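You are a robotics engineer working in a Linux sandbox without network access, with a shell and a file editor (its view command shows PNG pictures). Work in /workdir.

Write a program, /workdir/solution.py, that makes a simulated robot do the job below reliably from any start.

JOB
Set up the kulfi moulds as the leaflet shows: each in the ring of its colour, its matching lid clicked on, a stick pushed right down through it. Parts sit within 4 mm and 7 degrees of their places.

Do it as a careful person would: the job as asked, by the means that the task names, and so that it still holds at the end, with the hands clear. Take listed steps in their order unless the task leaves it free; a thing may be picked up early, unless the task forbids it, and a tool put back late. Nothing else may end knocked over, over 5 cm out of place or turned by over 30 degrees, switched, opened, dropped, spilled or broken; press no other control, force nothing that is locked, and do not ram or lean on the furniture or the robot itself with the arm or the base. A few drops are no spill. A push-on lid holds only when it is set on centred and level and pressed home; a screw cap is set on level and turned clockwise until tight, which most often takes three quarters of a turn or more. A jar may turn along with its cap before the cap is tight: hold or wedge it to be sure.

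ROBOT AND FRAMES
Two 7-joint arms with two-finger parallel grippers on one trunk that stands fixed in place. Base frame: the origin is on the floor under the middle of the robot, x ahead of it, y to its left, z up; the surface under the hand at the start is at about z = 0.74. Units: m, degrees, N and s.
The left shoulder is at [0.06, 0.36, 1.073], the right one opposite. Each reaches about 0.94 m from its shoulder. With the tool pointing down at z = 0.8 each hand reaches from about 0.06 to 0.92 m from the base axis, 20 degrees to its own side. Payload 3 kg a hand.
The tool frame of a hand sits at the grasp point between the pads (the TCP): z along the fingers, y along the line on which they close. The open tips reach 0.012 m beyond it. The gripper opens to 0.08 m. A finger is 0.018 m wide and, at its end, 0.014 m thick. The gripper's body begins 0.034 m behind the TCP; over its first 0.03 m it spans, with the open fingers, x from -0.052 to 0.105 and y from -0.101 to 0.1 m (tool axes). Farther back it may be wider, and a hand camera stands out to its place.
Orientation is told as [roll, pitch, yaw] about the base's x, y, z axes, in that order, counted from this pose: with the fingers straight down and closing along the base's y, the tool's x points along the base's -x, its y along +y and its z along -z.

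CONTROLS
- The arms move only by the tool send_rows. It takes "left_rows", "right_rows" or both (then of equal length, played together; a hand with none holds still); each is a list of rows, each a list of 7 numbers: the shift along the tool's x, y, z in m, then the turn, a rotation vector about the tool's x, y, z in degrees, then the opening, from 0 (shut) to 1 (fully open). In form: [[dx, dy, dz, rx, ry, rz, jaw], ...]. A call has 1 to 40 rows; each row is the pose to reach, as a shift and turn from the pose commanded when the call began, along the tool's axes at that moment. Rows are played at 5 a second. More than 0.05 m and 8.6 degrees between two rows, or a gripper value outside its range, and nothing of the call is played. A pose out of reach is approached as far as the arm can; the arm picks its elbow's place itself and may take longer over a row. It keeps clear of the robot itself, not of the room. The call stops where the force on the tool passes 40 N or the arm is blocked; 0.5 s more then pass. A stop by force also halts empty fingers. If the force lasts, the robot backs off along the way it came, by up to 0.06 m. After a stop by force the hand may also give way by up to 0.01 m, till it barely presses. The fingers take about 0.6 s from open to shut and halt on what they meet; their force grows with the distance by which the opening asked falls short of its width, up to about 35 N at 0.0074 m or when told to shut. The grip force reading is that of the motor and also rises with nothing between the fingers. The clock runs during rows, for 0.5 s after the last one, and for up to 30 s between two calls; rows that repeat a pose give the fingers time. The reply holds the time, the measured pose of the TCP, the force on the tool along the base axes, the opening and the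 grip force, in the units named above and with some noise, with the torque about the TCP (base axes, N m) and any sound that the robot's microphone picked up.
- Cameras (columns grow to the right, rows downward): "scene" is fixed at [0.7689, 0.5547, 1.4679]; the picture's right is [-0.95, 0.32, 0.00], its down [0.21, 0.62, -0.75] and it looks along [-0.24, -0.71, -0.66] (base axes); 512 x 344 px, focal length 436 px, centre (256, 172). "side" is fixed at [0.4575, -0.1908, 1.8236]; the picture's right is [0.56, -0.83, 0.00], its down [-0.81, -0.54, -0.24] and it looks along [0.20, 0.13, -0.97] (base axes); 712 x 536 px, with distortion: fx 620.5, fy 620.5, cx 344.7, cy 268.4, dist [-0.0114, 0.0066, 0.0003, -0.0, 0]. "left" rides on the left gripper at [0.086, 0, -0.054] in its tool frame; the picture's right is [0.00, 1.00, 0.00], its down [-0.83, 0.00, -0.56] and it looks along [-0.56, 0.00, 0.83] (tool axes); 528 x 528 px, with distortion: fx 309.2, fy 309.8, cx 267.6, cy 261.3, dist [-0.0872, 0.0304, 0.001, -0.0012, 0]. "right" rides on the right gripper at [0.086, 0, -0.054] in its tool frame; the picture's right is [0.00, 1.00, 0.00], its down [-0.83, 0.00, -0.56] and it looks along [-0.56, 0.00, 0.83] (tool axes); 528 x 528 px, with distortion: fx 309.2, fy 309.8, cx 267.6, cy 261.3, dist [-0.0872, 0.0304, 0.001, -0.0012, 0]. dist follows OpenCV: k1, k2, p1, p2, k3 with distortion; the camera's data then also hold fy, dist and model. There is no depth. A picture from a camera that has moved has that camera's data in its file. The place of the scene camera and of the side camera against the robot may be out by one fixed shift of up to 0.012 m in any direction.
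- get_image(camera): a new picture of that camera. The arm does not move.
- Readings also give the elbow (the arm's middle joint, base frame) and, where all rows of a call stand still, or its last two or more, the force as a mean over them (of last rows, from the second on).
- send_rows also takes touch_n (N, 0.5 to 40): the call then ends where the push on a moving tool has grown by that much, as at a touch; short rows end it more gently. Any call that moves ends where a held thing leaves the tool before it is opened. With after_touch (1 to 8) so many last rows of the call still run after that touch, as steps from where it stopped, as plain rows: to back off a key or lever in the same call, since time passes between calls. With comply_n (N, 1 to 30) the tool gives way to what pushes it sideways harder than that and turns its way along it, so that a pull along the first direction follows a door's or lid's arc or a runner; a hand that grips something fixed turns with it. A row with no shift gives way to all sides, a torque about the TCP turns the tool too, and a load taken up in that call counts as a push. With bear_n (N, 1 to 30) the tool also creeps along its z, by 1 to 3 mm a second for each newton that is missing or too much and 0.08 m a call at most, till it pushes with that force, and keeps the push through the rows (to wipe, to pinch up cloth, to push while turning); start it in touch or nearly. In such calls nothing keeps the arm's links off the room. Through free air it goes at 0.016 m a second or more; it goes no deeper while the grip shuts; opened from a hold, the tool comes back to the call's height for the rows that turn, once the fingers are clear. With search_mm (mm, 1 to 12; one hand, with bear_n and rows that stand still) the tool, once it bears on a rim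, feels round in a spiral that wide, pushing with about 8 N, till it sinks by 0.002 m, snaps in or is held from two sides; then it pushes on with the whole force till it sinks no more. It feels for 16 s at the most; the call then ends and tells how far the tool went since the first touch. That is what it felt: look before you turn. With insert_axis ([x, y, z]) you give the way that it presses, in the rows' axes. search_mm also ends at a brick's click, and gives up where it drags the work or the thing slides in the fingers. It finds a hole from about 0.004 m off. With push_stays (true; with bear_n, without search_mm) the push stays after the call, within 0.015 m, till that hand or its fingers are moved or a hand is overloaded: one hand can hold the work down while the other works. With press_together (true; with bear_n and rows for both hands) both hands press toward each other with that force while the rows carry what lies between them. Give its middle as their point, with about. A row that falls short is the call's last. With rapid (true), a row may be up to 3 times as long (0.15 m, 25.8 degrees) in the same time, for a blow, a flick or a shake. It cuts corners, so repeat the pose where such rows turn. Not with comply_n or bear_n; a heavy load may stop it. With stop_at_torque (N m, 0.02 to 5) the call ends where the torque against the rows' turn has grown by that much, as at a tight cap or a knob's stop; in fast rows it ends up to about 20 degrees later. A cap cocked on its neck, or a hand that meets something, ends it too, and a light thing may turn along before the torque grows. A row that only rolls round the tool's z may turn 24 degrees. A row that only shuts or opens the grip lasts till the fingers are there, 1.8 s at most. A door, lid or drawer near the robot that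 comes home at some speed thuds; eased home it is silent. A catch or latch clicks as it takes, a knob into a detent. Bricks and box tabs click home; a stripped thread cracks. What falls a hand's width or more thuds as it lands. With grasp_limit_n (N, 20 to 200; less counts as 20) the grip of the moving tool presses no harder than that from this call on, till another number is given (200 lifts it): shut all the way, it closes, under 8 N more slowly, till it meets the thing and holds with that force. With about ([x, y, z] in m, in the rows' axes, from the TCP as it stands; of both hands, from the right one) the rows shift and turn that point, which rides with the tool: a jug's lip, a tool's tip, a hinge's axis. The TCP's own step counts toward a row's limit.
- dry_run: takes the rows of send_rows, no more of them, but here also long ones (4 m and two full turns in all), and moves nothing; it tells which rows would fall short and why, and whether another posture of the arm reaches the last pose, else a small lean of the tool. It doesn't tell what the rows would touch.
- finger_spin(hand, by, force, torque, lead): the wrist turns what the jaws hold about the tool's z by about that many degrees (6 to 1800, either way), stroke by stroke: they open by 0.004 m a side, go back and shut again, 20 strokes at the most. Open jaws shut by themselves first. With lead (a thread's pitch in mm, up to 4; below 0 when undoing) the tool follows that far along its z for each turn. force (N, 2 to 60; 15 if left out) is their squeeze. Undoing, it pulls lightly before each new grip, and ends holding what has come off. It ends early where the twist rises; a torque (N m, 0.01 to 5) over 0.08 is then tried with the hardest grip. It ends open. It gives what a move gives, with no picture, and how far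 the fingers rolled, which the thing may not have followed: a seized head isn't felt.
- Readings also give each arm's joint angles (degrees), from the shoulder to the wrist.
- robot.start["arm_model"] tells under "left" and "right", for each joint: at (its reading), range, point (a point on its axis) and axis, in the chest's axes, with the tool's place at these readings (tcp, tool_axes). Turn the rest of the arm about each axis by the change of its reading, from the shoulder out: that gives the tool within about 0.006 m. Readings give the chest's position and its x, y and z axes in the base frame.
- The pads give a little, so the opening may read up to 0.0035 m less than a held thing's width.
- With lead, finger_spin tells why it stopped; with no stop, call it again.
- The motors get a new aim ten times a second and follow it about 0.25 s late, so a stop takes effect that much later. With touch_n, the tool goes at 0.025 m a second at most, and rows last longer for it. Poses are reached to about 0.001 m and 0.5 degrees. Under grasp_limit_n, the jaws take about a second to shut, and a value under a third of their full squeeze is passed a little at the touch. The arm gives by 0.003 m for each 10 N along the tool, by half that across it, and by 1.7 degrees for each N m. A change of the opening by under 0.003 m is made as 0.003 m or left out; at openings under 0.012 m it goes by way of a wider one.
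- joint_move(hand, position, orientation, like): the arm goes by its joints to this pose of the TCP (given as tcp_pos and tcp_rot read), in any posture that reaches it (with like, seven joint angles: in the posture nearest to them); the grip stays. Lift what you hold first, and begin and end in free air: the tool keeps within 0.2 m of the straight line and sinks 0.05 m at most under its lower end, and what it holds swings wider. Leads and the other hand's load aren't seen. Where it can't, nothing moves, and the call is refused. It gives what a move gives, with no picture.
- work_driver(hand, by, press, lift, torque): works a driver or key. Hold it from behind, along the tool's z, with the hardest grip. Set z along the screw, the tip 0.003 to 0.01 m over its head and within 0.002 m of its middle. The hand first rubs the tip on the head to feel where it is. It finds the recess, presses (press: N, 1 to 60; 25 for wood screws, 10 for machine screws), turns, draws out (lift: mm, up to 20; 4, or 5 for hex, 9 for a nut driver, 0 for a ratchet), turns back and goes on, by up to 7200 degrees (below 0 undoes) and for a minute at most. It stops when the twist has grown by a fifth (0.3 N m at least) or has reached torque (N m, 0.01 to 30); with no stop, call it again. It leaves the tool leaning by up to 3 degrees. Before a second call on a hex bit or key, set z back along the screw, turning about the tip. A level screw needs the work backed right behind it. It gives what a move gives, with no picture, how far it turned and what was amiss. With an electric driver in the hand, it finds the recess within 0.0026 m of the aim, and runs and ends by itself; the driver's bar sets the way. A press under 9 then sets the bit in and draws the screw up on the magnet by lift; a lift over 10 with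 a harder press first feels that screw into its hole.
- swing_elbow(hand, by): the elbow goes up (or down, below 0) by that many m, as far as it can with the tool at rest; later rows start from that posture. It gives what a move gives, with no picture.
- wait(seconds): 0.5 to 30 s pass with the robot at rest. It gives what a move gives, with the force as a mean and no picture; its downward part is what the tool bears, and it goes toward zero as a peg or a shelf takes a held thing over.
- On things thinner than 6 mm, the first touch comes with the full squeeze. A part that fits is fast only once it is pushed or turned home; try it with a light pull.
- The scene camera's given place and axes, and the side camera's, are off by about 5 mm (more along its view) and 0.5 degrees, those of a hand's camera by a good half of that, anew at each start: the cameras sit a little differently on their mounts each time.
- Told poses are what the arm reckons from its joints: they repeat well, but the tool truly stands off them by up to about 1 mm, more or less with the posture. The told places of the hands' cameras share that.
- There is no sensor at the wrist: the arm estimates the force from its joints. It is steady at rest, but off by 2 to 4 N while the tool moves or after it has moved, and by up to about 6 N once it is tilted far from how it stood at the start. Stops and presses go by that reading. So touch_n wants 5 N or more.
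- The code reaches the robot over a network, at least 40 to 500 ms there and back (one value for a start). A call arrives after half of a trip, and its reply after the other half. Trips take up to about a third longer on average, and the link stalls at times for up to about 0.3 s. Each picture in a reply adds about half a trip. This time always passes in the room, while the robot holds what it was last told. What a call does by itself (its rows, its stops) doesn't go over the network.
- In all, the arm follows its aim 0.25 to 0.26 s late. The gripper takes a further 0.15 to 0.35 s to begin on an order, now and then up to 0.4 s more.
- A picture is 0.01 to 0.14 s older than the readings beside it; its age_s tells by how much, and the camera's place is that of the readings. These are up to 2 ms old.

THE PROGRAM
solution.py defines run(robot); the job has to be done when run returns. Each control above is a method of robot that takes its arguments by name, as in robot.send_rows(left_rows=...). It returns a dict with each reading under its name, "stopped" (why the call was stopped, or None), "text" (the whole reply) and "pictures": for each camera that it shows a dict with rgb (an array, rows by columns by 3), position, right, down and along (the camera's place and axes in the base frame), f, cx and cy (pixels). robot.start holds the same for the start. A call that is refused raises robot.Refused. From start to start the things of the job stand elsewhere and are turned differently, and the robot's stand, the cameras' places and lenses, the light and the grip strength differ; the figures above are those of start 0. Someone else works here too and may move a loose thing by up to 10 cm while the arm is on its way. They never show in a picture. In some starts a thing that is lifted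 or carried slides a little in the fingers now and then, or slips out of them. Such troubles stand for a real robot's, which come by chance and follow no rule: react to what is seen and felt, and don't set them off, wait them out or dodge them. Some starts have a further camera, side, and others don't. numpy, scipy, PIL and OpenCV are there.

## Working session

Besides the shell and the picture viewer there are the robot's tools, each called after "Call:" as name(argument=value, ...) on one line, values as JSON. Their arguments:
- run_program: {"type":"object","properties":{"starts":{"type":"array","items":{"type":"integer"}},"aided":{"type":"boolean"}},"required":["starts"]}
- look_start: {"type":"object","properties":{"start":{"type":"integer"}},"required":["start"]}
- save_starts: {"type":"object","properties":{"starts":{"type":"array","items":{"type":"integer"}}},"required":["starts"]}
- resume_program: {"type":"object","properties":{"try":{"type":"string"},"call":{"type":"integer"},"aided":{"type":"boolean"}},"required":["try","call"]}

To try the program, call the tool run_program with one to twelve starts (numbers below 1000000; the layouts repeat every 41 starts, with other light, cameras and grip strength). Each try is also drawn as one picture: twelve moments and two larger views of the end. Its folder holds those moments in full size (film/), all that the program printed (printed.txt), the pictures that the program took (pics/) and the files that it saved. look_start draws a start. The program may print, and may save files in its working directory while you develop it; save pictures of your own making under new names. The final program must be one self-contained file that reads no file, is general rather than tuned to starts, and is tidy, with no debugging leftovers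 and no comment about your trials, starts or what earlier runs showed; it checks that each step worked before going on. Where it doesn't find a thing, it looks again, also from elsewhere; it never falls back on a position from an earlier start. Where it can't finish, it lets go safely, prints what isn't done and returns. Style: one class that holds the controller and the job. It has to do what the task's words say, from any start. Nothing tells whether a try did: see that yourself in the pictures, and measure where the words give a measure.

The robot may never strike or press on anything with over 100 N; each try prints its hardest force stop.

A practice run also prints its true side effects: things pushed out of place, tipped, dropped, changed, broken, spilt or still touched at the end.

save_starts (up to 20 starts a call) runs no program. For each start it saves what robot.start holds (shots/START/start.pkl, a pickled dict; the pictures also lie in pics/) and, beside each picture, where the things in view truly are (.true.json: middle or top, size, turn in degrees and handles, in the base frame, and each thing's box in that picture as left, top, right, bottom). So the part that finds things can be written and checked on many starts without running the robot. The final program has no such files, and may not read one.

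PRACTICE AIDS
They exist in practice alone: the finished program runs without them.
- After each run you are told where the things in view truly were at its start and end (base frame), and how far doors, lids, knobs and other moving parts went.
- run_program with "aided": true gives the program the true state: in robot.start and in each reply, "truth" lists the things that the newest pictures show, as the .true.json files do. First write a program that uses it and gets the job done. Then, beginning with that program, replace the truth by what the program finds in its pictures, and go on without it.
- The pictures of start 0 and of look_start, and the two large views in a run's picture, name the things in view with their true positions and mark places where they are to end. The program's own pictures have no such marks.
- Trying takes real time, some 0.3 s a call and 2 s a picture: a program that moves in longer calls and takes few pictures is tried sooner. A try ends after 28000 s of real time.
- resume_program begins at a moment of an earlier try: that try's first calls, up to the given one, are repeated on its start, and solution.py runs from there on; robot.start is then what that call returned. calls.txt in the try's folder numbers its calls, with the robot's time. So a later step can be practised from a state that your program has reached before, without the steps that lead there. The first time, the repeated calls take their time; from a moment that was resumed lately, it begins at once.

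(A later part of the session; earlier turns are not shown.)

```bash
cd /workdir; cat src/b_see.py src/c_move.py
```

```text
class KulfiJob:
    """The robot's controller, what it knows of the scene, and the job."""

    def __init__(self, robot):
        self.robot = robot
        self.reading = robot.start
        self.arms = {hand: self.describe_arm(hand) for hand in HANDS}
        self.balance = {}
        self.rack = None
        self.order = []
        self.fixtures = []
        self.holder_yaw = 0.0
        self.parts = []

    def describe_arm(self, hand):
        """The arm's dimensions from its model, and the state kept for its hand."""
        model = self.robot.start["arm_model"][hand]
        points, tcp = np.array(model["point"]), np.array(model["tcp"])
        along = np.array(model["tool_axes"][2])
        wrist = tcp - points[5]
        return SimpleNamespace(
            shoulder=points[1] + self.robot.start["chest position"],
            span=np.linalg.norm(points[3] - points[1]) + np.linalg.norm(points[4] - points[3]),
            length=wrist @ along, offset=np.linalg.norm(np.cross(wrist, along)),
            side=1.0 if hand == "left" else -1.0, roll_range=model["range"][6],
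            yaw=0.0, opening=FULL_OPENING, squeeze=200, parked=False, held=None, grasp=None, grip=None, setbacks=0,
            mounts=[], camera_error=np.zeros(6))

    # ---------------------------------------------------------------- pictures

    def look(self, camera):
        return self.make_view(camera, self.robot.get_image(camera=camera)["pictures"][camera])

    def make_view(self, camera, picture):
        """Prepares a picture: colour masks, edge features, hidden pixels and the camera's pose."""
        image = cv2.GaussianBlur(picture["rgb"].astype(np.float32), (0, 0), 0.7)
        image = (image * self.white_balance(camera, image)).astype(np.float32)
        hue, saturation, value = cv2.split(cv2.cvtColor(image, cv2.COLOR_RGB2HSV))
        hue = (hue + 105.0) % 360.0 - 105.0
        masks = {colour: (hue > low) & (hue < high) & (saturation > least) & (value > 8)
                 for colour, (low, high, least) in HUES.items()}
        reddish = hue + 40.0 * saturation > 25.0
        masks["red"] &= reddish
        masks["pink"] &= ~reddish
        wood = (hue > 24) & (hue < 38) & (saturation > 0.3) & (saturation < 0.6)
        red, green, blue = cv2.split(image)
        hidden = np.ones(hue.shape, np.float32)
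        hidden[5:-5, 5:-5] = 0.0
        view = SimpleNamespace(
            told=(np.array(picture["position"], float),
                  np.array([picture["right"], picture["down"], picture["along"]], float).T),
            focal=np.array([picture["f"], picture.get("fy", picture["f"])]),
            centre=np.array([picture["cx"], picture["cy"]]),
            distortion=np.array(picture.get("dist", np.zeros(5)), float),
            masks={colour: mask.astype(np.float32) for colour, mask in masks.items()},
            features=cv2.merge([red - green, green - blue, (red + green + blue) / 4.5])
            * np.float32(110.0 / np.median(value)),
            value=value / np.median(value[wood] if wood.sum() > 1000 else value), hidden=hidden)
        view.position, view.axes = view.told
        if camera in HANDS:
            self.mount_view(camera, view)
        return view

    def white_balance(self, camera, image):
        """Channel gains that give the board its usual colour, taken once for each camera."""
        if camera not in self.balance:
            hue, saturation, _ = cv2.split(cv2.cvtColor(image, cv2.COLOR_RGB2HSV))
            wood = image[(hue > 18) & (hue < 40) & (saturation > 0.3) & (saturation < 0.66)]
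            if len(wood) < 0.03 * hue.size:
                return np.ones(3)
            self.balance[camera] = WOOD_RGB / np.median(wood / wood[:, 1:2], axis=0)
        return self.balance[camera]

    def mount_view(self, hand, view):
        """Gives a hand camera's view its corrected pose and the tool's, and hides the fingers."""
        arm = self.arms[hand]
        position, axes = self.measured(hand)
        arm.mounts.append(np.column_stack([axes.T @ view.axes, axes.T @ (view.position - position)]))
        mount = np.mean(arm.mounts, axis=0)
        view.tool = view.axes @ mount[:, :3].T
        view.tcp = view.position - view.tool @ mount[:, 3]
        view.position, view.axes = self.true_camera(view, arm.camera_error)
        if arm.held:
            self.carry_along(hand, view.tcp, view.tool)
        corners = [np.array(list(itertools.product(*zip(*box))))
                   for box in finger_boxes(self.reading[hand + "_grip_width"])]
        corners.append(np.array(list(itertools.product((-0.02, 0.02), (-0.1, 0.1), (-0.06, -0.036)))))
        fingers = painted(view, [view.tcp + box @ view.tool.T for box in corners], grow=3)
        view.hidden = np.maximum(view.hidden, fingers)

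    @staticmethod
    def true_camera(view, error):
        position, axes = view.told
        return position + axes @ error[:3], axes @ turned(error[3:])

    # ---------------------------------------------------------------- the rack

    @staticmethod
    def ring_centres(rack):
        """The six rings' centres for a rack pose [x, y, yaw]."""
        return (np.append(rack[:2], PLATE) + RING_SLOTS[:, :1] * heading(rack[2])
                + RING_SLOTS[:, 1:] * heading(rack[2] + 90.0))

    def seat(self, part):
        """Where the foot of a part belongs."""
        return np.append(self.ring_centres(self.rack)[part.ring, :2], SHAPES[part.kind].seat)

    def spot_rack(self, views):
        """Seeks the grid of six coloured rings, and reads each ring's colour."""
        cell = 0.003
        xs, ys = (np.arange(low, high, cell) for low, high in WORK_SPACE.T[:2])
        plane = np.stack(np.broadcast_arrays(xs[:, None], ys, PLATE), axis=-1)
        distance = cell * np.hypot(*np.mgrid[-12:13, -12:13])
        band, hole = np.abs(distance - 0.026) < 0.004, distance < 0.016
        kernel = (band / band.sum() - hole / hole.sum()).astype(np.float32)
        ringness = np.zeros((len(COLOURS),) + plane.shape[:2], np.float32)
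        for view in views:
            pixels = project(view, plane)
            for layer, colour in zip(ringness, COLOURS):
                np.maximum(layer, cv2.filter2D(sample(view.masks[colour], pixels), -1, kernel), out=layer)
        any_ring, best = ringness.max(axis=0), (0.0, None, None)
        for yaw in np.arange(-90.0, 90.0, 3.0):
            slots = np.round(self.ring_centres([0.0, 0.0, yaw])[:, :2] / cell).astype(int)
            total = sum(np.roll(any_ring, -slot, axis=(0, 1)) for slot in slots) / len(slots)
            i, j = np.unravel_index(total.argmax(), total.shape)
            if total[i, j] > best[0]:
                best = (total[i, j], np.array([xs[i], ys[j], yaw]), slots + [i, j])
        if best[0] < 0.45:
            return False
        self.rack = best[1]
        if not self.order:
            shares = ringness[:, best[2][:, 0], best[2][:, 1]].T
            self.order = [COLOURS[k] for k in linear_sum_assignment(shares, maximize=True)[1]]
        return True

    def fit_rack(self, views, reaches, camera_error=None):
        """Refines the rack's pose on the rings' edges; given a camera error, refines that too."""
        centre = np.append(self.rack[:2], PLATE)
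        rings = [circle(ring, UP, RING_RADIUS, 40) for ring in self.ring_centres(self.rack)]

        def pixels(view, ring, x):
            if camera_error is not None:
                view.position, view.axes = self.true_camera(view, camera_error + x[5:])
            return project(view, centre + [x[0], x[1], 0.0] + (ring - centre) @ turned(x[2:5]).T)

        def marks(x):
            return [(view, loop_normals(pixels(view, ring, x)), colour,
                     lambda x, view=view, ring=ring: pixels(view, ring, x))
                    for view in views for ring, colour in zip(rings, self.order)]

        spread = [0.01, 0.01, 0.0003, 0.0003, 0.05] + [0.003] * 3 + [0.005] * 3
        x, support = fit_edges(marks, spread[:5] if camera_error is None else spread, reaches)
        if support < 0.45:
            return False
        self.rack = self.rack + [x[0], x[1], np.degrees(x[4])]
        if camera_error is not None:
            camera_error += x[5:]
        return True

    # ---------------------------------------------------------------- the parts

    def in_state(self, *states):
        return [part for part in self.parts if part.state in states]

    def unblocked(self, view, part):
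        """The view with the parts hidden that are held or may stand before this one."""
        def distance(other):
            ends = other.foot, other.foot + SHAPES[other.kind].length * other.axis
            return np.linalg.norm(max(ends, key=lambda end: end[2]) - view.position)

        return without(view, [other for other in self.in_state("loose", "held", "set") if other.name != part.name and (
            other.state == "held" or part.foot is not None and other.kind != "stick"
            and distance(other) < distance(part) and np.linalg.norm(middle(other) - middle(part)) > 0.03)])

    def unexplained(self, view, part, states=("set",)):
        """Like unblocked, with the part's ring and other parts of its colour hidden too."""
        view = without(self.unblocked(view, part), [other for other in self.in_state(*states)
                                                    if other.colour == part.colour and other.name != part.name])
        for centre, colour in zip(self.ring_centres(self.rack), self.order):
            if colour == part.colour:
                ring = (painted(view, [circle(centre, UP, RING_RADIUS + 0.002)], 2)
                        - painted(view, [circle(centre, UP, RING_RADIUS - 0.014)]))
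                view.hidden = np.maximum(view.hidden, ring)
        return view

    def locate_standing(self, views, part, near=np.inf):
        """Seeks a mould or lid that stands on the board; where it is found, notes its pose."""
        best, best_score, tried = None, 0.62, []
        rival_kind = "lid" if part.kind == "mould" else "mould"
        for view in views:
            view = self.unexplained(view, changed(part, foot=None))
            for pixel in patches(view, part.colour):
                guess = stand_on_patch(view, part, pixel)
                if (near < np.inf and np.linalg.norm(guess.foot - part.foot) > near
                        or any(np.linalg.norm(guess.foot - foot) < 0.003 for foot in tried)):
                    continue
                tried.append(guess.foot)
                open_views = [self.unexplained(other, guess) for other in views]
                score = agreement(open_views, guess)
                if score > best_score and score > agreement(
                        open_views, stand_on_patch(view, changed(part, kind=rival_kind), pixel)):
                    best, best_score = guess, score
        return best is not None and self.note(
            part, fit_loose([self.unblocked(view, best) for view in views], best, 0.008), 0.4)

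    @staticmethod
    def note(part, fitted, least_support):
        """Takes over the pose of a fit that enough edges support."""
        if fitted.support < least_support:
            return False
        part.foot, part.axis = fitted.foot, fitted.axis
        if part.state == "lost":
            part.state = "loose"
        return True

    def patch_guesses(self, views, part):
        """Poses of any attitude in which a mould or lid explains patches seen in several views."""
        known = ("loose", "set")
        sightings = [[(view, pixel) for pixel in patches(self.unexplained(view, changed(part, foot=None), known),
                                                         part.colour)] for view in views]
        pairs = [pair for lists in itertools.combinations(sightings, 2) for pair in itertools.product(*lists)]
        centres, axes, half = [], directions(70), SHAPES[part.kind].length / 2.0
        for centre, miss in sorted(map(triangulate, pairs), key=lambda found: found[1]):
            if miss > 0.008 or not in_work_space(centre) or any(np.linalg.norm(centre - old) < 0.03 for old in centres):
                continue
            centres.append(centre)
            guesses = [changed(part, foot=centre - half * axis, axis=axis) for axis in axes]
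            open_views = [self.unexplained(view, guesses[0], known) for view in views]
            scores = np.array([agreement(open_views, guess) for guess in guesses])
            for _ in range(2):
                if scores.max() > 0.2:
                    guess = guesses[scores.argmax()]
                    scores[np.abs(axes @ guess.axis) > 0.7] = 0.0
                    climbed = [climb(open_views, start) for start in (guess, reversed_part(guess))]
                    yield from (guess for guess in climbed if agreement(open_views, guess) > 0.5)

    def locate_tumbled(self, views, part, place):
        """Seeks a part in any attitude, at any height; where it is found, notes its pose."""
        if part.kind == "stick":
            blank = changed(part, foot=None)
            guesses = stick_guesses([self.unexplained(view, blank, ("loose", "set")) for view in views], part, place)
        else:
            guesses = self.patch_guesses(views, part)
        fits = [fit_part([self.unblocked(view, guess) for view in views], guess,
                         0.006 * np.eye(3), 0.1 * crosswise(guess.axis)) for guess in guesses]
        fits = [fit for fit in fits if lowest(fit) > TABLE - 0.005]
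        return bool(fits) and self.note(part, max(fits, key=lambda fit: fit.support + 0.05 * fit.axis[2]), 0.5)

    def spot_standing_sticks(self, views):
        """The upright sticks, outside the rack, that several views agree on."""
        cell, shape = 0.002, SHAPES["stick"]
        xs, ys = (np.arange(centre - 0.3, centre + 0.3, cell) for centre in self.rack[:2])
        votes, voters = np.zeros((len(xs), len(ys))), np.zeros((len(xs), len(ys)))
        for view in views:
            lines = thin_lines(view)
            for share in [*np.linspace(0.35, 0.96, 7), 1.06, 1.12]:
                level = np.stack(np.broadcast_arrays(xs[:, None], ys, BOARD + share * shape.length), axis=-1)
                pixels = project(view, level)
                shown = 1.0 - sample(view.hidden, pixels, outside=1.0)
                votes += shown * sample(lines, pixels) * (1.0 if share < 1.0 else -1.0)
                voters += shown * (share < 1.0)
        score, sticks = cv2.GaussianBlur(votes / (voters + 5.0), (0, 0), 0.7), []
        for centre in self.ring_centres(self.rack):
            score[np.hypot(xs[:, None] - centre[0], ys - centre[1]) < RING_PITCH * 0.75] = 0.0
        while len(sticks) < len(COLOURS) and score.max() > 0.3:
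            i, j = np.unravel_index(score.argmax(), score.shape)
            score[np.hypot(xs[:, None] - xs[i], ys - ys[j]) < 0.028] = 0.0
            guess = SimpleNamespace(kind="stick", colour="bamboo", foot=np.array([xs[i], ys[j], BOARD]), axis=UP)
            stick = fit_standing_stick(views, guess, 0.003)
            if stick.support > 0.45:
                sticks.append(stick)
        return sticks

    # ---------------------------------------------------------------- motion

    def measured(self, hand):
        """The tool's position, and its axes as columns."""
        turn = Rotation.from_euler("xyz", self.reading[hand + "_tcp_rot"], degrees=True)
        return np.array(self.reading[hand + "_tcp_pos"]), turn.as_matrix() @ TOOL_DOWN

    def pose(self, hand):
        position, axes = self.measured(hand)
        yaw = bearing(axes[:, 1]) - 90.0
        yaw += 360.0 * round((self.arms[hand].yaw - yaw) / 360.0)
        return np.array([*position, yaw, np.degrees(np.arctan2(axes[:, 2] @ heading(yaw), -axes[2, 2]))])

    def height(self, hand):
        return self.reading[hand + "_tcp_pos"][2]

    def push(self, hand):
        """The upward force on the tool."""
        return self.reading[hand + "_contact_force"][2]

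    def send(self, hand, rows, **options):
        """Plays rows of shift and turn, and tells whether they were stopped."""
        arm = self.arms[hand]
        rows = [[*map(float, row), arm.opening / FULL_OPENING] for row in rows]
        self.reading = self.robot.send_rows(**{hand + "_rows": rows}, **options)
        arm.yaw = self.pose(hand)[3]
        for holder in HANDS:
            if self.arms[holder].held:
                self.carry_along(holder, *self.measured(holder))
                self.check_hold(holder)
        return bool(self.reading["stopped"])

    def carry_along(self, hand, position, axes):
        """Places the held part according to a pose of the tool."""
        arm = self.arms[hand]
        arm.held.foot, arm.held.axis = position + axes @ arm.grip[0], axes @ arm.grip[1]

    def check_hold(self, hand):
        arm = self.arms[hand]
        if (self.reading[hand + "_grip_width"] < 0.5 * arm.grasp.hold.width
                or "left the tool" in (self.reading["stopped"] or "")):
            part, arm.held = arm.held, None
            part.state = "lost"
            raise RuntimeError(f"the {part.name} slipped out of the fingers")

    def follow(self, hand, way, step=0.035, **options):
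        """Moves through free air along some poses, and checks that the last one is reached."""
        poses = [self.pose(hand)]
        for goal in way:
            change = goal - poses[-1]
            count = max(np.linalg.norm(change[:3]) / step, np.linalg.norm(change[3:]) / 8.0, 1.0)
            poses.extend(np.linspace(poses[-1], goal, int(np.ceil(count)) + 1)[1:])
        poses = poses[1:] + poses[-1:]
        while poses:
            (position, axes), start = self.measured(hand), self.pose(hand)
            batch = list(itertools.takewhile(lambda pose: np.abs(pose - start)[3:].sum() < 130.0, poses[:40]))
            poses = poses[len(batch):]
            if self.send(hand, [[*(axes.T @ (pose[:3] - position)),
                                 *Rotation.from_matrix(axes.T @ tool_axes(pose)).as_rotvec(degrees=True)]
                                for pose in batch], grasp_limit_n=self.arms[hand].squeeze, **options):
                raise RuntimeError("the arm was stopped on its way")
        miss = self.pose(hand) - way[-1]
        if np.linalg.norm(miss[:3]) > 0.005 or np.abs(miss[3:]).max() > 3.0:
            raise RuntimeError("the arm fell short")

    def shift(self, hand, vector, step=0.005, **options):
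        """Shifts the commanded pose without turning it, and tells whether that was stopped."""
        count = int(np.clip(np.ceil(np.linalg.norm(vector) / step), 1, 38))
        local = self.measured(hand)[1].T @ vector
        shares = np.minimum(np.arange(1, count + 3) / count, 1.0)
        return self.send(hand, [[*(share * local), 0.0, 0.0, 0.0] for share in shares], **options)

    def travel(self, hand, goal):
        """Goes up, across and down to a pose, with the other hand out of the way."""
        self.park(other_hand(hand))
        self.go_over(hand, goal)

    def park(self, hand):
        """Takes a hand to its own side, and brings back an elbow that has drifted sideways."""
        arm = self.arms[hand]
        if arm.parked:
            return
        self.go_over(hand, np.array([0.40, 0.45 * arm.side, 1.05, 0.0, 0.0]))
        arm.parked = True
        for _ in range(3):
            if abs(self.reading[hand + "_joint angles"][2]) > 20.0:
                self.reading = self.robot.swing_elbow(hand=hand, by=0.1)

    def go_over(self, hand, goal):
        self.arms[hand].parked = False
        start = self.pose(hand)
        change = goal - start
        count = int(np.ceil(max(np.linalg.norm(change[:2]) / 0.032, np.linalg.norm(change[3:]) / 7.5, 1.0)))
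        way = np.linspace(start, goal, count + 1)
        height = max(self.clear_height(hand, pose) for pose in way)
        way[:, 2] = np.linspace(max(start[2], height), max(goal[2], height), count + 1)
        if way[0, 2] > start[2] + 0.004:
            self.follow(hand, [self.within_reach(hand, way[0])], step=0.025)
        self.follow(hand, [self.within_reach(hand, pose) for pose in way[1:]])
        if way[-1, 2] > goal[2] + 0.001:
            self.follow(hand, [self.within_reach(hand, goal)], step=0.025)

    def grip(self, part, grasp):
        """Shuts the fingers on a part, which lines up with them, and checks that they hold it."""
        hand, arm, hold = grasp.hand, self.arms[grasp.hand], grasp.hold
        arm.opening, arm.squeeze = 0.0, SHAPES[part.kind].squeeze
        for _ in range(3):
            self.send(hand, np.zeros((5, 6)), grasp_limit_n=arm.squeeze)
            if self.reading[hand + "_grasp_force"] > 14.0:
                break
        if abs(self.reading[hand + "_grip_width"] - hold.width) > min(0.005, 0.5 * hold.width):
            self.release(hand, hold.opening)
            self.shift(hand, LOW_HOVER * way_out(part, grasp), step=0.01)
            raise RuntimeError(f"the fingers did not close on the {part.name}")
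        position, axes = self.measured(hand)
        covered = (position - part.foot) @ part.axis
        nearest, axis = np.array([part.foot + covered * part.axis - position, part.axis]) @ axes * [1.0, 0.0, 1.0]
        arm.held, arm.grasp, arm.grip = part, grasp, (nearest - covered * unit(axis), unit(axis))
        part.state, part.jammed, arm.setbacks = "held", False, 0

    def release(self, hand, opening):
        arm = self.arms[hand]
        if arm.held:
            arm.held.state, arm.held = "loose", None
        arm.opening = opening
        for _ in range(3):
            self.send(hand, np.zeros((3, 6)))
            if self.reading[hand + "_grip_width"] > opening - 0.002:
                return

    def unload(self, hand, slack):
        """Eases off till the tool barely presses."""
        for _ in range(4):
            excess = self.push(hand) - slack - 2.0
            if excess < 2.0:
                return
            self.shift(hand, ARM_GIVE * excess * UP, step=0.004)

    # ---------------------------------------------------------------- planning

    def stretch(self, hand, pose):
        """How far a pose takes the wrist from the shoulder, less the arm's full span."""
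        arm, along = self.arms[hand], tool_axes(pose)[:, 2]
        reach = pose[:3] - arm.length * along - arm.shoulder
        return np.linalg.norm(reach - arm.offset * unit(reach - (reach @ along) * along)) - arm.span

    def within_reach(self, hand, pose):
        """The pose, drawn toward the shoulder as far as needed."""
        inward = unit((self.arms[hand].shoulder - pose[:3]) * [1.0, 1.0, 0.0])
        for _ in range(3):
            pose = shifted(pose, inward * max(self.stretch(hand, pose) + SPARE_REACH, 0.0))
        return pose

    def facing(self, hand, point):
        """The yaw from a shoulder to a point."""
        return bearing(point[:2] - self.arms[hand].shoulder[:2])

    def obstacles(self, parts):
        """Some parts, the fixtures and the rack as columns."""
        rack = [] if self.rack is None else [[*self.rack, *RACK_HALF_SIZE, 0.0, PLATE]]
        return [column for part in parts for column in columns(part)] + self.fixtures + rack + [FLOOR]

    def neighbours(self, part):
        """The other parts that stand or lie somewhere."""
        return [other for other in self.in_state("loose", "set") if other.name != part.name]

    def clear_height(self, hand, pose):
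        """The least height at which the hand and its load pass safely over all beneath a pose."""
        arm = self.arms[hand]
        points = pose[:3] + hand_points(round(max(arm.opening, self.reading[hand + "_grip_width"]), 2)) @ tool_axes(pose).T
        if arm.held:
            load = pose[:3] + np.vstack(solid_points(arm.held.kind, *arm.grip, 12)) @ tool_axes(pose).T
            points = np.vstack([points, load - 0.5 * SHAPES[arm.held.kind].top.depths[0] * UP])
        beside, above = column_offsets(points, self.obstacles(self.in_state("loose", "set")))
        over_moulds = points[:, 2].min() - BOARD - SHAPES["mould"].length
        return pose[2] + TRAVEL_GAP - min(above[beside < TRAVEL_GAP].min(), over_moulds)

    def pose_cost(self, hand, pose, opening, rise, parts, movable=()):
        """How awkward a working pose among some parts is, to be reached by the way rise.

        Also returns those of the movable parts that would have to make room first.
        """
        arm = self.arms[hand]
        spare = -max(self.stretch(hand, pose), self.stretch(hand, shifted(pose, rise)))
        roll = arm.side * (pose[3] - self.facing(hand, pose))
        margin = 12.0 + 1.2 * abs(pose[4] * np.sin(np.radians(roll)))
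        if spare < SPARE_REACH or not arm.roll_range[0] + margin < roll < arm.roll_range[1] - margin:
            return np.inf, []
        beside, above = column_offsets(pose[:3] + hand_points(opening) @ tool_axes(pose).T, self.obstacles(parts))
        gaps = np.hypot(np.maximum(beside, 0.0), np.maximum(above, 0.0)).min(axis=0)
        owners = [part for part in parts for _ in SHAPES[part.kind].pieces]
        blockers = {part.name: part for part, gap in zip(owners, gaps) if gap < 0.0035 and part.name in movable}
        gap = np.delete(gaps, [k for k, part in enumerate(owners) if part.name in blockers]).min()
        if gap < 0.002:
            return np.inf, []
        return ((0.012 / min(gap, 0.016)) ** 2 + max(0.0, 0.035 - spare) / 0.01 + abs(roll) / 120.0
                + DETOUR_COST * len(blockers), list(blockers.values()))

    def grasp_cost(self, part, grasp, movable=()):
        """The pose cost of a grasp; for a fallen stick, the fingertips may touch what it lies on."""
        pose = shifted(grasp_pose(part, grasp), 0.005 * UP * (grasp.hold is SHAPES["stick"].base))
        return self.pose_cost(grasp.hand, pose, grasp.hold.opening, HOVER * way_out(part, grasp),
                              self.neighbours(part), movable)

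    def best_placing(self, hand, part, grip):
        """The cost and yaw of the easiest way to set a gripped part in its place."""
        shape = SHAPES[part.kind]
        parts = [other for other in self.neighbours(part) if other.state != "set" or other.ring != part.ring]
        return min((self.pose_cost(hand, holding_pose(grip, self.seat(part), yaw), shape.top.release,
                                   shape.rise * UP, parts)[0] + abs(yaw - self.arms[hand].yaw) / 240.0, yaw)
                   for yaw in YAWS)

    def grasps(self, part):
        """The ways to take a part, each with a cost for how it lies in the fingers then."""
        shape, upright = SHAPES[part.kind], lean(part.axis) < 20.0
        holds = [(shape.top, shape.top.depths[0])] + [(shape.base, depth) for depth in shape.base.depths if not upright]
        ends = [part, reversed_part(part)] if part.kind == "stick" and not upright else [part]
        yaws = YAWS if upright else YAWS + bearing(part.axis) % 10.0
        for (hold, depth), end, yaw, tilt in itertools.product(holds, ends, yaws, TILTS):
            axis = end.axis @ tool_axes([0.0, 0.0, 0.0, yaw, tilt])
            twist, grasp = np.degrees(np.arcsin(abs(axis[1]))), SimpleNamespace(
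                hold=hold, depth=depth, yaw=yaw, tilt=tilt, pitch=pitch(axis), reverse=end is not part)
            cost = abs(tilt) / 8.0 + (twist / 15.0) ** 2
            if hold is shape.top:
                fits = twist < 12.0 and abs(grasp.pitch) < 30.0
                cost += 2.0 * np.sin(np.radians(yaw - self.holder_yaw)) ** 4 * (part.kind == "stick")
            else:
                fits = twist < 35.0 and tilt < 15.0 and abs(grasp.pitch) > 56.0 and clears_palm(end, grasp)
                cost += HAND_OVER_COST + DETOUR_COST * (grasp.pitch < 0.0) + 0.7 * hold.depths.index(depth)
            if fits:
                for hand, arm in self.arms.items():
                    yield changed(grasp, hand=hand, cost=cost + 0.7 * arm.parked + abs(yaw - arm.yaw) / 240.0)

    def plan(self, part, movable):
        """Chooses the grasp that makes taking and setting a part easiest, and names what is in its way."""
        @functools.lru_cache(maxsize=None)
        def placing(hand, angle):
            return min(self.best_placing(hand, part, top_grip(part.kind, angle))[0], DETOUR_COST)

        best, least = None, np.inf
        for grasp in sorted(self.grasps(part), key=lambda grasp: grasp.cost):
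            if grasp.cost + 1.0 > least:
                break
            cost, blockers = self.grasp_cost(reversed_part(part) if grasp.reverse else part, grasp, movable)
            cost += grasp.cost
            if cost < least and grasp.hold is SHAPES[part.kind].top:
                cost += placing(grasp.hand, round(grasp.pitch / 3.5) * 3.5)
            if cost < least:
                best, least = changed(grasp, blockers=blockers), cost
        if best is None:
            raise RuntimeError(f"no hand can get at the {part.name}")
        return best
```

```bash
cd /workdir; cat src/d_job.py
```

```text
    # ---------------------------------------------------------------- finding things

    def look_at(self, hand, point, yaw, tilt=-12.0, height=0.30):
        """Takes a picture with the point in the clear part of the hand camera's view."""
        pose = np.array([point[0], point[1], BOARD + height, yaw, tilt])
        pose[:3] -= heading(yaw) * (height * np.tan(np.radians(20.0 + tilt)) - 0.086)
        if not self.arms[hand].held:
            self.arms[hand].opening = FULL_OPENING
        self.travel(hand, pose)
        return self.look(hand)

    def look_round(self, hand, point, turn=0.0):
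        """Takes pictures of a place from three sides."""
        facing, side = self.facing(hand, point) + turn, self.arms[hand].side
        stops = [(facing + side * yaw, height) for yaw, height in ((-100.0, 0.19), (-20.0, 0.23), (60.0, 0.19))]
        if abs(stops[0][0] - self.arms[hand].yaw) > abs(stops[-1][0] - self.arms[hand].yaw):
            stops.reverse()
        return [self.look_at(hand, point, yaw, 0.0, height) for yaw, height in stops]

    def nearer_hand(self, point):
        return self.holder() or min(HANDS, key=lambda hand: np.linalg.norm(point[:2] - self.arms[hand].shoulder[:2])
                                    + 0.08 * self.arms[hand].parked)

    def find_rack(self, views):
        """Seeks the rack in the given views, and then from above several places."""
        places = [np.array([0.68, y]) for y in (0.0, -0.25, 0.25, -0.45, 0.45)]
        while not self.spot_rack(views):
            if not places:
                raise RuntimeError("the rack was not found")
            views = [self.look_at(self.nearer_hand(places[0]), places.pop(0), 0.0)]

    def measure_rack(self, hand, camera_error=None):
        """Measures the rack from three sides; given a camera error, refines that too."""
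        for turn in (0.0, 20.0, -20.0):
            views = self.look_round(hand, self.rack, turn)
            if self.fit_rack([without(view, self.in_state("held", "set")) for view in views],
                             (12, 8, 4, 3, 2, 2), camera_error):
                for view in views:
                    view.position, view.axes = self.true_camera(view, self.arms[hand].camera_error)
                return views
            self.find_rack(views)
        raise RuntimeError("the rack's rings could not be made out")

    def survey(self):
        """Finds the rack and all parts, and how both hand cameras really sit."""
        self.find_rack([self.make_view(hand, self.robot.start["pictures"][hand]) for hand in HANDS])
        self.parts = [SimpleNamespace(name=f"{colour} ring's {kind}", kind=kind, ring=ring, state="lost", steps=0,
                                      colour="bamboo" if kind == "stick" else colour, foot=None, axis=UP, jammed=False)
                      for kind in SHAPES for ring, colour in enumerate(self.order)]
        views = []
        for hand in reversed(HANDS):
            views += self.measure_rack(hand, self.arms[hand].camera_error)
            views += [self.look_at(hand, self.rack[:2] + [ahead, 0.22 * self.arms[hand].side], 0.0)
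                      for ahead in (0.12, -0.01)]
        self.note_sticks(views)
        for part in self.parts * 2:
            if part.kind != "stick" and part.state == "lost":
                self.locate_standing(views, part)

    def note_sticks(self, views):
        """Hands the standing sticks that are not known yet to the rings that need one."""
        known = [part for part in self.in_state("loose") if part.kind == "stick"]
        found = sorted((stick for stick in self.spot_standing_sticks(views) if all(
            np.linalg.norm(middle(stick) - middle(part)) > 0.015 for part in known)), key=lambda stick: stick.foot[1])
        for part, stick in zip([part for part in self.in_state("lost") if part.kind == "stick"], found):
            self.note(part, stick, 0.0)
        found = sorted(found + known, key=lambda stick: stick.foot[1])
        if len(found) > 3 and not self.fixtures:
            first, last = found[0].foot, found[-1].foot
            self.holder_yaw = yaw = bearing(last - first) - 90.0
            centre = (first + last) / 2.0
            self.fixtures = [[*centre[:2], yaw, 0.014, 0.12, 0.0, BOARD + HOLDER_HEIGHT]] + [
                [*(centre + (0.185 + 0.024 * step) * heading(yaw))[:2], yaw, 0.1, 0.22, 0.0,
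                 TABLE + 0.04 * (step + 1)] for step in range(7)]

    def search(self, part):
        """Looks for a lost part: where it was last, and then all over the table."""
        last = self.rack[:2] if part.foot is None else middle(part)[:2]
        places = sorted((self.rack[:2] + offset for offset in SEARCH_OFFSETS), key=lambda xy: np.linalg.norm(xy - last))
        for place in [last] + places:
            views = self.look_round(self.nearer_hand(place), place, 20.0 * (part.steps % 3 - 1))
            if part.kind == "stick":
                self.note_sticks(views)
            if part.state != "lost" or self.locate_tumbled(views, part, place):
                if np.linalg.norm(middle(part)[:2] - place) > 0.08:
                    place = middle(part)[:2]
                    self.locate_tumbled(self.look_round(self.nearer_hand(place), place), part, place)
                return
        part.steps += MAX_STEPS // 3
        raise RuntimeError(f"the {part.name} was not found")

    def refresh(self, view, centre):
        """Checks the standing moulds and lids round a place against a view, and follows moved ones."""
        for part in self.in_state("loose"):
            if part.kind != "stick" and lean(part.axis) < 8.0 and np.linalg.norm(part.foot[:2] - centre[:2]) < 0.2:
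                score, share = likeness(self.unexplained(view, part), part)
                if share > 0.6 and score < 0.45 and not self.locate_standing([view], part, 0.14) and score < 0.15:
                    part.state = "lost"

    def sight(self, hand, part):
        """Looks at a part from the hand that is about to take it; true if it is still where it was."""
        view, before = self.look(hand), middle(part)
        if part.state == "loose":
            self.refresh(view, before)
        if part.state != "lost":
            reaches = (16, 8, 4, 2, 2) if part.state == "held" else (8, 4, 2, 2)
            if not self.note(part, fit_loose([self.unblocked(view, part)], part, 0.004, reaches), 0.4):
                if part.state == "held":
                    raise RuntimeError(f"the {part.name} could not be made out in the other hand")
                part.state = "lost"
        return part.state != "lost" and np.linalg.norm(middle(part) - before) < 0.012

    # ---------------------------------------------------------------- taking a part

    def fetch(self, part, waiting=()):
        """Takes a part and lifts it, after putting aside what is in the way."""
        movable = [other.name for other in self.neighbours(part)
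                   if other.state == "loose" and other.kind != "stick" and other.name not in waiting]
        for _ in range(8):
            if part.state == "lost":
                self.search(part)
                return
            grasp = self.plan(part, movable)
            if grasp.blockers:
                self.fetch(grasp.blockers[0], [*waiting, part.name])
                self.put_aside()
                continue
            if grasp.reverse:
                part.foot, part.axis = reversed_part(part).foot, -part.axis
            self.park(other_hand(grasp.hand))
            if self.take(part, grasp):
                self.shift(grasp.hand, (0.04 if part.kind == "stick" else 0.015) * way_out(part, grasp), step=0.008)
                return
        raise RuntimeError(f"the {part.name} could not be approached")

    def take(self, part, grasp):
        """Brings the fingers round a part, looking twice on the way, and grips; false if things have changed."""
        hand = grasp.hand

        def clear():
            return self.sight(hand, part) and self.grasp_cost(part, grasp)[0] < np.inf

        def hovering(distance):
            return shifted(grasp_pose(part, grasp), distance * way_out(part, grasp))

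        self.arms[hand].opening = grasp.hold.opening
        self.go_over(hand, hovering(HOVER))
        if not clear():
            return False
        self.follow(hand, [hovering(LOW_HOVER)], step=0.015)
        if not clear():
            return False
        flat = grasp.hold is SHAPES["stick"].base
        goal, slack = hovering(-0.003 if flat else 0.0)[:3], self.push(hand)
        if self.shift(hand, goal - self.measured(hand)[0], step=0.004, touch_n=7.0):
            if np.linalg.norm(goal - self.measured(hand)[0]) > 0.006:
                self.shift(hand, LOW_HOVER * way_out(part, grasp), step=0.01)
                raise RuntimeError(f"the hand met something on its way to the {part.name}")
            self.unload(hand, slack)
        self.grip(part, grasp)
        return True

    def holder(self):
        """The hand that holds a part, if any."""
        return next((hand for hand in HANDS if self.arms[hand].held), None)

    def hand_over(self):
        """Passes a part that is held by its base to the other hand, which takes it by its top end."""
        giver, taker = self.holder(), other_hand(self.holder())
        arm = self.arms[giver]
        part, top, held_at = arm.held, SHAPES[arm.held.kind].top, pitch(arm.grip[1])
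        wanted = min(TILTS, key=lambda angle: self.best_placing(taker, part, top_grip(part.kind, angle))[0]
                     + abs(angle) / 8.0 + max(0.0, 84.0 - held_at - angle, held_at + angle - 170.0))
        tilt = np.clip((held_at + wanted) / 2.0, 42.0, 85.0)
        self.travel(giver, np.array([*MEETING_POINT, -90.0 * arm.side, tilt]))
        grasp = SimpleNamespace(hand=taker, hold=top, depth=top.depths[0], yaw=90.0 * arm.side, tilt=tilt)
        if not self.take(part, grasp):
            raise RuntimeError(f"the {part.name} has shifted in the fingers")
        arm.held = None
        self.release(giver, arm.grasp.hold.opening)
        self.shift(giver, -0.08 * self.measured(giver)[1][:, 2], step=0.01)
        self.park(giver)

    def put_aside(self):
        """Sets the held part, if any, down on a free spot of the table before the board."""
        hand = self.holder()
        if hand is None:
            return
        arm, part = self.arms[hand], self.arms[hand].held
        others = [middle(other)[:2] for other in self.neighbours(part)]
        spot = min((self.rack[:2] + [-0.19, y] for y in np.arange(-0.36, 0.37, 0.03)),
                   key=lambda xy: abs(xy[1] - 0.12 * arm.side)
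                   + 10.0 * max([0.14 - np.linalg.norm(xy - other) for other in others] + [0.0]))
        tilt = pitch(arm.grip[1]) if arm.grasp.hold is SHAPES[part.kind].top else arm.grasp.tilt
        pose = np.array([*spot, TABLE + 0.035, self.facing(hand, spot) - 90.0 * arm.side, tilt])
        load = changed(part, foot=tool_axes(pose) @ arm.grip[0], axis=tool_axes(pose) @ arm.grip[1])
        self.travel(hand, shifted(pose, -np.append(middle(load)[:2], lowest(load))))
        slack = self.push(hand)
        self.shift(hand, -0.04 * UP, step=0.004, touch_n=6.0)
        self.unload(hand, slack)
        self.release(hand, arm.grasp.hold.opening)
        self.shift(hand, 0.07 * UP, step=0.015)
        self.sight(hand, part)

    # ---------------------------------------------------------------- setting a part

    def beneath(self, part):
        """The part that this one goes onto or into, if any."""
        index = [other.name for other in self.parts].index(part.name) - len(self.order)
        return self.parts[index] if index >= 0 else None

    def entry(self, part):
        """The middle of the opening at which a part's foot enters."""
        base = self.beneath(part)
        if base is None:
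            return self.ring_centres(self.rack)[part.ring]
        return base.foot + SHAPES[base.kind].length * base.axis

    def feel_grip(self, hand, view, near):
        """Measures how the held part sits between the fingers.

        A stick's tip only stands out well enough to be used when it is near its opening.
        """
        arm, part = self.arms[hand], self.arms[hand].held
        across, closing, along = view.tool.T
        if part.kind == "stick":
            starts, play = [stick_slide(view, part)], (0.0003, 0.04 if near else 0.002)
        else:
            starts, play = np.arange(0.0, arm.grasp.depth, 0.007), (0.003, 0.04)
        fits = [fit_part([view], changed(part, foot=part.foot - slide * part.axis),
                         [0.001 * across, 0.0005 * closing, play[0] * along],
                         [play[1] * closing, 0.005 * across], view.tcp, (12, 8, 4, 2, 2)) for slide in starts]
        fitted = max(fits, key=lambda fit: fit.support)
        if fitted.support < 0.35:
            raise RuntimeError(f"the {part.name} could not be made out in the fingers")
        arm.grip = ((fitted.foot - view.tcp) @ view.tool, fitted.axis @ view.tool)
        self.carry_along(hand, view.tcp, view.tool)

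    def fit_seated(self, views, part):
        """Fits a part that stands in the rack, where it can only lean a little."""
        above = self.entry(part)[2] + 0.003 if part.kind == "stick" else PLATE + 0.012
        return fit_part([self.unblocked(view, part) for view in views], part, np.diag([0.001, 0.001, 0.0004]),
                        0.02 * np.eye(3)[:2], self.ring_centres(self.rack)[part.ring], (6, 4, 2, 2), above)

    def sight_entry(self, view, part):
        """Measures the opening for a held part; false if it is not where it was."""
        base = self.beneath(part)
        if base is None:
            return self.fit_rack([without(view, self.in_state("held", "set"))], (8, 4, 2, 2))
        return self.note(base, self.fit_seated([view], base), 0.4)

    def line_up(self, hand, part):
        """Brings the held part upright just over its opening."""
        arm = self.arms[hand]
        yaw = self.best_placing(hand, part, arm.grip)[1]
        self.travel(hand, holding_pose(arm.grip, self.entry(part) + SHAPES[part.kind].hover * UP, yaw))
        view = self.look(hand)
        self.feel_grip(hand, view, near=False)
        if not self.sight_entry(view, part):
            self.inspect()
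            raise RuntimeError(f"the place for the {part.name} was not as expected")
        for _ in range(4):
            self.follow(hand, [holding_pose(arm.grip, self.entry(part) + 0.007 * UP, yaw)], step=0.015)
            self.feel_grip(hand, self.look(hand), near=True)
            offset = (self.entry(part) - part.foot) * [1.0, 1.0, 0.0]
            if np.linalg.norm(offset) < 0.002 and lean(part.axis) < 1.5:
                if np.linalg.norm(offset) > 0.0004:
                    self.shift(hand, offset)
                return
        raise RuntimeError(f"the {part.name} could not be lined up")

    def snapped(self):
        return "snap" in self.reading.get("heard", "")

    def bear_down(self, hand, part, home, slack):
        """Presses step by step till a lid snaps or a stick stands on the bottom, with the tool at the height home."""
        for _ in range(14):
            if part.kind == "lid" and self.snapped():
                break
            height, force = self.height(hand), self.push(hand)
            stopped = self.shift(hand, -np.clip(height - home - 0.002, 0.003, 0.045) * UP,
                                 step=0.001 if part.kind == "lid" else 0.004)
            stalled = height - self.height(hand) < 0.0008 and self.push(hand) > force + 2.0
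            if stopped or self.push(hand) - slack > 31.0 or part.kind == "stick" and stalled and height < home + 0.003:
                break
        snapped, left = self.snapped(), self.height(hand) - home
        self.unload(hand, slack)
        if part.kind == "stick":
            return abs(left) < 0.003
        return snapped or part.state != "held" and abs(left) < 0.0017

    def install(self, hand, part):
        """Sets the held part in its place, presses it home and lets go."""
        shape = SHAPES[part.kind]
        self.line_up(hand, part)
        slack = self.push(hand)
        self.shift(hand, (shape.entered - 0.008 - part.foot[2]) * UP, step=0.004, touch_n=6.0)
        if part.foot[2] > shape.entered and not self.snapped():
            self.shift(hand, (self.entry(part)[2] + 0.012 - part.foot[2]) * UP)
            raise RuntimeError(f"the {part.name} did not enter")
        home = part.kind == "mould" or self.bear_down(hand, part, self.height(hand) + shape.seat - part.foot[2], slack)
        self.release(hand, shape.top.release)
        self.shift(hand, 0.07 * UP, step=0.015)
        if not home:
            raise RuntimeError(f"the {part.name} is not surely home")
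        if not self.sits([self.look(hand)], part):
            raise RuntimeError(f"the {part.name} was not seen in its place")

    def is_entered(self, part):
        """Whether a part stands upright in its own opening."""
        return (np.linalg.norm(part.foot[:2] - self.seat(part)[:2]) < 0.005 and lean(part.axis) < 8.0
                and part.foot[2] < SHAPES[part.kind].entered + 0.004)

    def press_home(self, part):
        """Presses on the top of a lid or stick that is in its opening, with the fingers shut."""
        top, length = part.foot + SHAPES[part.kind].length * part.axis, SHAPES[part.kind].length
        parts = [other for other in self.neighbours(part) if other.ring != part.ring]
        poses = [np.array([*(top + FINGERTIP * UP + 0.004 * heading(yaw) * (part.kind == "stick")), yaw, 0.0])
                 for yaw in YAWS]
        hand, pose = min(itertools.product(HANDS, poses),
                         key=lambda way: self.pose_cost(*way, 0.0, 0.07 * UP, parts)[0] + 0.7 * self.arms[way[0]].parked)
        self.arms[hand].opening = 0.0
        self.travel(hand, shifted(pose, 0.03 * UP))
        home, slack = self.seat(part)[2] + length + FINGERTIP, self.push(hand)
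        self.shift(hand, (home - 0.004 - self.height(hand)) * UP, step=0.004, touch_n=6.0)
        pressed = self.bear_down(hand, part, home, slack)
        self.shift(hand, 0.04 * UP, step=0.01)
        if not pressed:
            part.state, part.jammed = "lost", part.kind == "lid"
            raise RuntimeError(f"the {part.name} did not go home")
        part.foot, part.axis, part.state = self.seat(part), UP, "set"

    def sits(self, views, part):
        """Whether the views show a part in its place; it counts as set if so, and else as lost."""
        fitted = self.fit_seated(views, changed(part, foot=self.seat(part), axis=UP))
        offset = middle(fitted) - self.seat(part) - SHAPES[part.kind].length / 2.0 * UP
        good = np.linalg.norm(offset) < 0.004 and lean(fitted.axis) < 7.0 and self.note(part, fitted, 0.35)
        part.state = "set" if good else "lost"
        return good

    # ---------------------------------------------------------------- the job

    def inspect(self):
        """Measures the rack anew, and checks the topmost part that was set in each ring."""
        views = self.measure_rack(self.nearer_hand(self.rack))
        for part in self.in_state("set"):
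            part.foot = self.seat(part)
        for ring in range(len(self.order)):
            for part in reversed(self.in_state("set")):
                if part.ring == ring and self.sits(views, part):
                    break

    def next_part(self):
        """The part to see to: a lost one first, and else the next in the leaflet's order."""
        due = [part for part in self.in_state("lost", "loose", "held") if part.steps < MAX_STEPS]
        ready = [part for part in due if not self.beneath(part) or self.beneath(part).state == "set"]
        lost = [part for part in due if part.state == "lost" and not self.holder()]
        return (lost + ready + [None])[0]

    def advance(self, part):
        """Takes the next step that brings a part nearer to its place."""
        hand = self.holder()
        arm = self.arms.get(hand)
        if arm and (arm.held is not part or arm.setbacks > 2):
            self.put_aside()
        elif part.state == "lost":
            self.search(part)
        elif part.state == "loose" and (not self.is_entered(part) or part.jammed):
            self.fetch(part)
        elif part.state == "loose" and part.kind == "mould":
            part.state = "set"
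        elif part.state == "loose":
            self.press_home(part)
        elif arm.grasp.hold is SHAPES[part.kind].base and arm.grasp.pitch > 0.0:
            self.hand_over()
        elif arm.grasp.hold is SHAPES[part.kind].top and self.best_placing(hand, part, arm.grip)[0] < np.inf:
            self.install(hand, part)
        else:
            self.put_aside()

    def attempt(self, action, *arguments):
        """Carries out an action, and tells whether it went without a setback."""
        try:
            action(*arguments)
            return True
        except (RuntimeError, self.robot.Refused) as setback:
            print(f"Setback: {setback}")
            for arm in self.arms.values():
                arm.setbacks += 1
            return False

    def set_up(self):
        """Works through the parts, and again after each inspection that finds something amiss."""
        for _ in range(3):
            while self.next_part():
                part = self.next_part()
                part.steps += 1
                self.attempt(self.advance, part)
            self.attempt(self.put_aside)
            if self.attempt(self.inspect) and not self.next_part():
                return

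    def run(self):
        if self.attempt(self.survey) or self.attempt(self.survey):
            self.set_up()
        self.attempt(self.put_aside)
        for hand in HANDS:
            self.attempt(self.park, hand)
        missing = [part.name for part in self.parts if part.state != "set"] if self.parts else ["everything"]
        print("Not done: " + ", ".join(missing) if missing else "All six moulds are set up.")


def run(robot):
    KulfiJob(robot).run()
```

```bash
cd /workdir; cat src/z_debug.py; cat tools/build.sh; cat tools/off.py
```

```text
# ======================================================================= development wrapper
import pickle as _pickle, time as _time, traceback as _tb, builtins as _bi
_Base = KulfiJob
_LOG = open("log.txt", "w")
def _log(*a): _bi.print(*a, file=_LOG, flush=True)
def _r(v, n=4): return np.round(np.asarray(v, float), n).tolist()
_fit_part = fit_part
_last = {}
def fit_part(views, part, *a, **k):
    f = _fit_part(views, part, *a, **k); _last["support"] = f.support; return f
class KulfiJob(_Base):
    _n = 0; _truth = None; _drops = {}; _inject = None
    def t(self): return "%6.1f" % self.reading["time_s"]
    def send(self, hand, rows, **options):
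        try:
            return super().send(hand, rows, **options)
        finally:
            r = self.reading
            held = self.arms[hand].held
            _log(self.t(), " send", hand[0], len(rows), _r(self.pose(hand)[:3]), _r(self.pose(hand)[3:], 1), "F", r[hand + "_contact_force"], "w", r[hand + "_grip_width"], r[hand + "_grasp_force"],
                  "q", _r(r[hand + "_joint angles"], 0), ("foot %s" % _r(held.foot)) if held else "", options.get("touch_n", ""), ("STOP " + r["stopped"][:110]) if r["stopped"] else "", ("HEARD " + r["heard"]) if "heard" in r else "")
    def look(self, camera):
        reply = self.robot.get_image(camera=camera)
        self._truth = reply.get("truth")
        self._n += 1
        state = dict(camera=camera, picture=reply["pictures"][camera], truth=self._truth, reading={k: v for k, v in self.reading.items() if k not in ("pictures", "truth")},
                     job={k: v for k, v in vars(self).items() if k not in ("robot", "reading", "_truth")})
        _pickle.dump(state, open("look_%03d.pkl" % self._n, "wb"))
        _log(self.t(), " look", self._n, camera)
        return self.make_view(camera, reply["pictures"][camera])
    def err(self, part):
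        if not self._truth or part.foot is None: return ""
        name = {"mould": part.colour + " mould", "lid": part.colour + " mould lid", "stick": "bamboo stick"}[part.kind]
        c = [t for t in self._truth if t["name"] == name]
        if not c: return "(no truth)"
        t = min(c, key=lambda t: np.linalg.norm(middle(part) - t["centre"]))
        return "err %s true tilt %s" % (_r((middle(part) - t["centre"]) * 1000, 1), t["tilt"])
    def desc(self, p): return "%s %s %s lean %.0f az %.0f %s" % (p.name, p.state, None if p.foot is None else _r(middle(p)), lean(p.axis), bearing(p.axis), self.err(p))
    def measure_rack(self, hand, e=None):
        v = super().measure_rack(hand, e); e = self.arms[hand].camera_error
        _log("RACK", hand, _r(e[:3] * 1000, 2), _r(np.degrees(e[3:]), 2), "rack", _r(self.rack)); return v
    def survey(self):
        try: super().survey()
        finally:
            for p in self.parts: _log("SURVEY", self.desc(p))
    def plan(self, part, movable):
        t = _time.time(); g = super().plan(part, movable)
        _log("PLAN", part.name, g.hand, "top" if g.hold is SHAPES[part.kind].top else "BASE", "depth", g.depth, "yaw %.0f tilt %.0f pitch %.0f" % (g.yaw, g.tilt, g.pitch), "rev" if g.reverse else "", [b.name for b in g.blockers] or "", "%.1fs" % (_time.time() - t)); return g
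    def sight(self, hand, part):
        before = {p.name: (p.state, p.foot) for p in self.parts}
        try: ok = None; ok = super().sight(hand, part)
        finally: _log("SIGHT", ok, "support %.2f" % _last.get("support", -1), self.desc(part))
        for p in self.parts:
            s, f = before[p.name]
            if s != p.state or (f is not None and np.linalg.norm(f - p.foot) > 0.006):
                _log("  CHANGED", s, None if f is None else _r(f), "->", self.desc(p))
        return ok
    def search(self, part):
        t = _time.time()
        try: super().search(part)
        finally: _log("SEARCHED", self.desc(part), "%.0fs" % (_time.time() - t))
    def feel_grip(self, hand, view, near):
        arm = self.arms[hand]; g = arm.grip
        try: super().feel_grip(hand, view, near)
        finally:
            _log("GRIP", arm.held.name, "support %.2f" % _last["support"], "dfoot", _r((arm.grip[0] - g[0]) * 1000, 1), "dpitch %.1f" % (pitch(arm.grip[1]) - pitch(g[1])), "lean %.1f" % lean(arm.held.axis), self.err(arm.held))
    def sight_entry(self, view, part):
        e = self.entry(part); ok = super().sight_entry(view, part); b = self.beneath(part)
        _log("ENTRY", part.name, ok, _r(self.entry(part)), "moved", _r((self.entry(part) - e) * 1000, 1), ("support %.2f " % _last["support"] + self.err(b)) if b else ""); return ok
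    def sits(self, views, part):
        ok = super().sits(views, part)
        _log("SITS", part.name, ok, "support %.2f" % _last["support"], _r((part.foot - self.seat(part)) * 1000, 1), "lean %.1f" % lean(part.axis), self.err(part)); return ok
    def bear_down(self, hand, part, home, slack):
        ok = super().bear_down(hand, part, home, slack); _log("BORE", part.name, ok, "home %.4f" % home); return ok
    def put_aside(self):
        if self.holder(): _log("ASIDE", self.arms[self.holder()].held.name)
        super().put_aside()
    def hand_over(self):
        _log("HANDOVER"); super().hand_over()
    def press_home(self, part):
        _log("PRESS_HOME", self.desc(part)); super().press_home(part)
    def attempt(self, action, *arguments):
        def logged(*a):
            try: action(*a)
            except (RuntimeError, self.robot.Refused) as e:
                _log(self.t(), "SETBACK", e); raise
            except Exception:
                _log("CRASH", _tb.format_exc()); raise
        return super().attempt(logged, *arguments)
    def run(self):
        t = _time.time(); super().run(); _log(self.t(), "END", [p.name for p in self.parts if p.state != "set"], "%.0fs real" % (_time.time() - t))
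#!/bin/bash
cd /workdir
cat src/a_head.py src/b_see.py src/c_move.py src/d_job.py > clean.py
if [ "$1" = clean ]; then cp clean.py solution.py; else cat clean.py src/z_debug.py $1 > solution.py; fi
python3 -m pyflakes clean.py 2>/dev/null; python3 -c "import ast;ast.parse(open('solution.py').read())"; wc -l clean.py
import sys,pickle,json,time,glob,os,copy
sys.path.insert(0,'/workdir/tools'); from sheet import sheet
exec(open('/workdir/clean.py').read())
def load(run,n):
    d=pickle.load(open(f'/workdir/runs/{run}/look_{n:03d}.pkl','rb'))
    job=KulfiJob.__new__(KulfiJob); vars(job).update(d['job']); job.reading=d['reading']
    view=job.make_view(d['camera'],d['picture']); view.rgb=d['picture']['rgb']; view.truth=d['truth']
    return job,view
def bgr(view): return cv2.cvtColor(view.rgb,cv2.COLOR_RGB2BGR)
def grey(m): return cv2.cvtColor(np.clip(m*255,0,255).astype(np.uint8),cv2.COLOR_GRAY2BGR)
def draw(im,view,part,col=(255,255,255)):
    for q in project(view,outline(view,part.kind,part.foot,part.axis)[0]): cv2.circle(im,tuple(np.round(q*4).astype(int)),2,col,-1,cv2.LINE_AA,2)
    return im
def tname(part): return {"mould": part.colour + " mould", "lid": part.colour + " mould lid", "stick": "bamboo stick"}[part.kind]
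def terr(part,truth):
    mid=part.foot+part.axis*SHAPES[part.kind].length/2; c=[t for t in truth if t['name']==tname(part)]
    if not c: return None
    return min((mid-t['centre'] for t in c),key=np.linalg.norm)*1000
def loadmany(run,ns,state=None):
    job,_=load(run,state or ns[-1]); views=[]
    for n in ns:
        d=pickle.load(open(f'/workdir/runs/{run}/look_{n:03d}.pkl','rb')); job.reading=d['reading']
        v=job.make_view(d['camera'],d['picture']); v.rgb=d['picture']['rgb']; v.truth=d['truth']; views.append(v)
    return job,views
LAB={'purple':(200,0,140),'pink':(200,150,255),'red':(0,0,255),'yellow':(0,230,255),'green':(0,200,0),'blue':(255,100,0)}
def labels(view):
    im=np.zeros(view.hidden.shape+(3,),np.uint8)
    for c,col in LAB.items(): im[view.masks[c]>0]=col
    return im
def fmt(v,n=3): return np.round(np.asarray(v,float),n).tolist()
```

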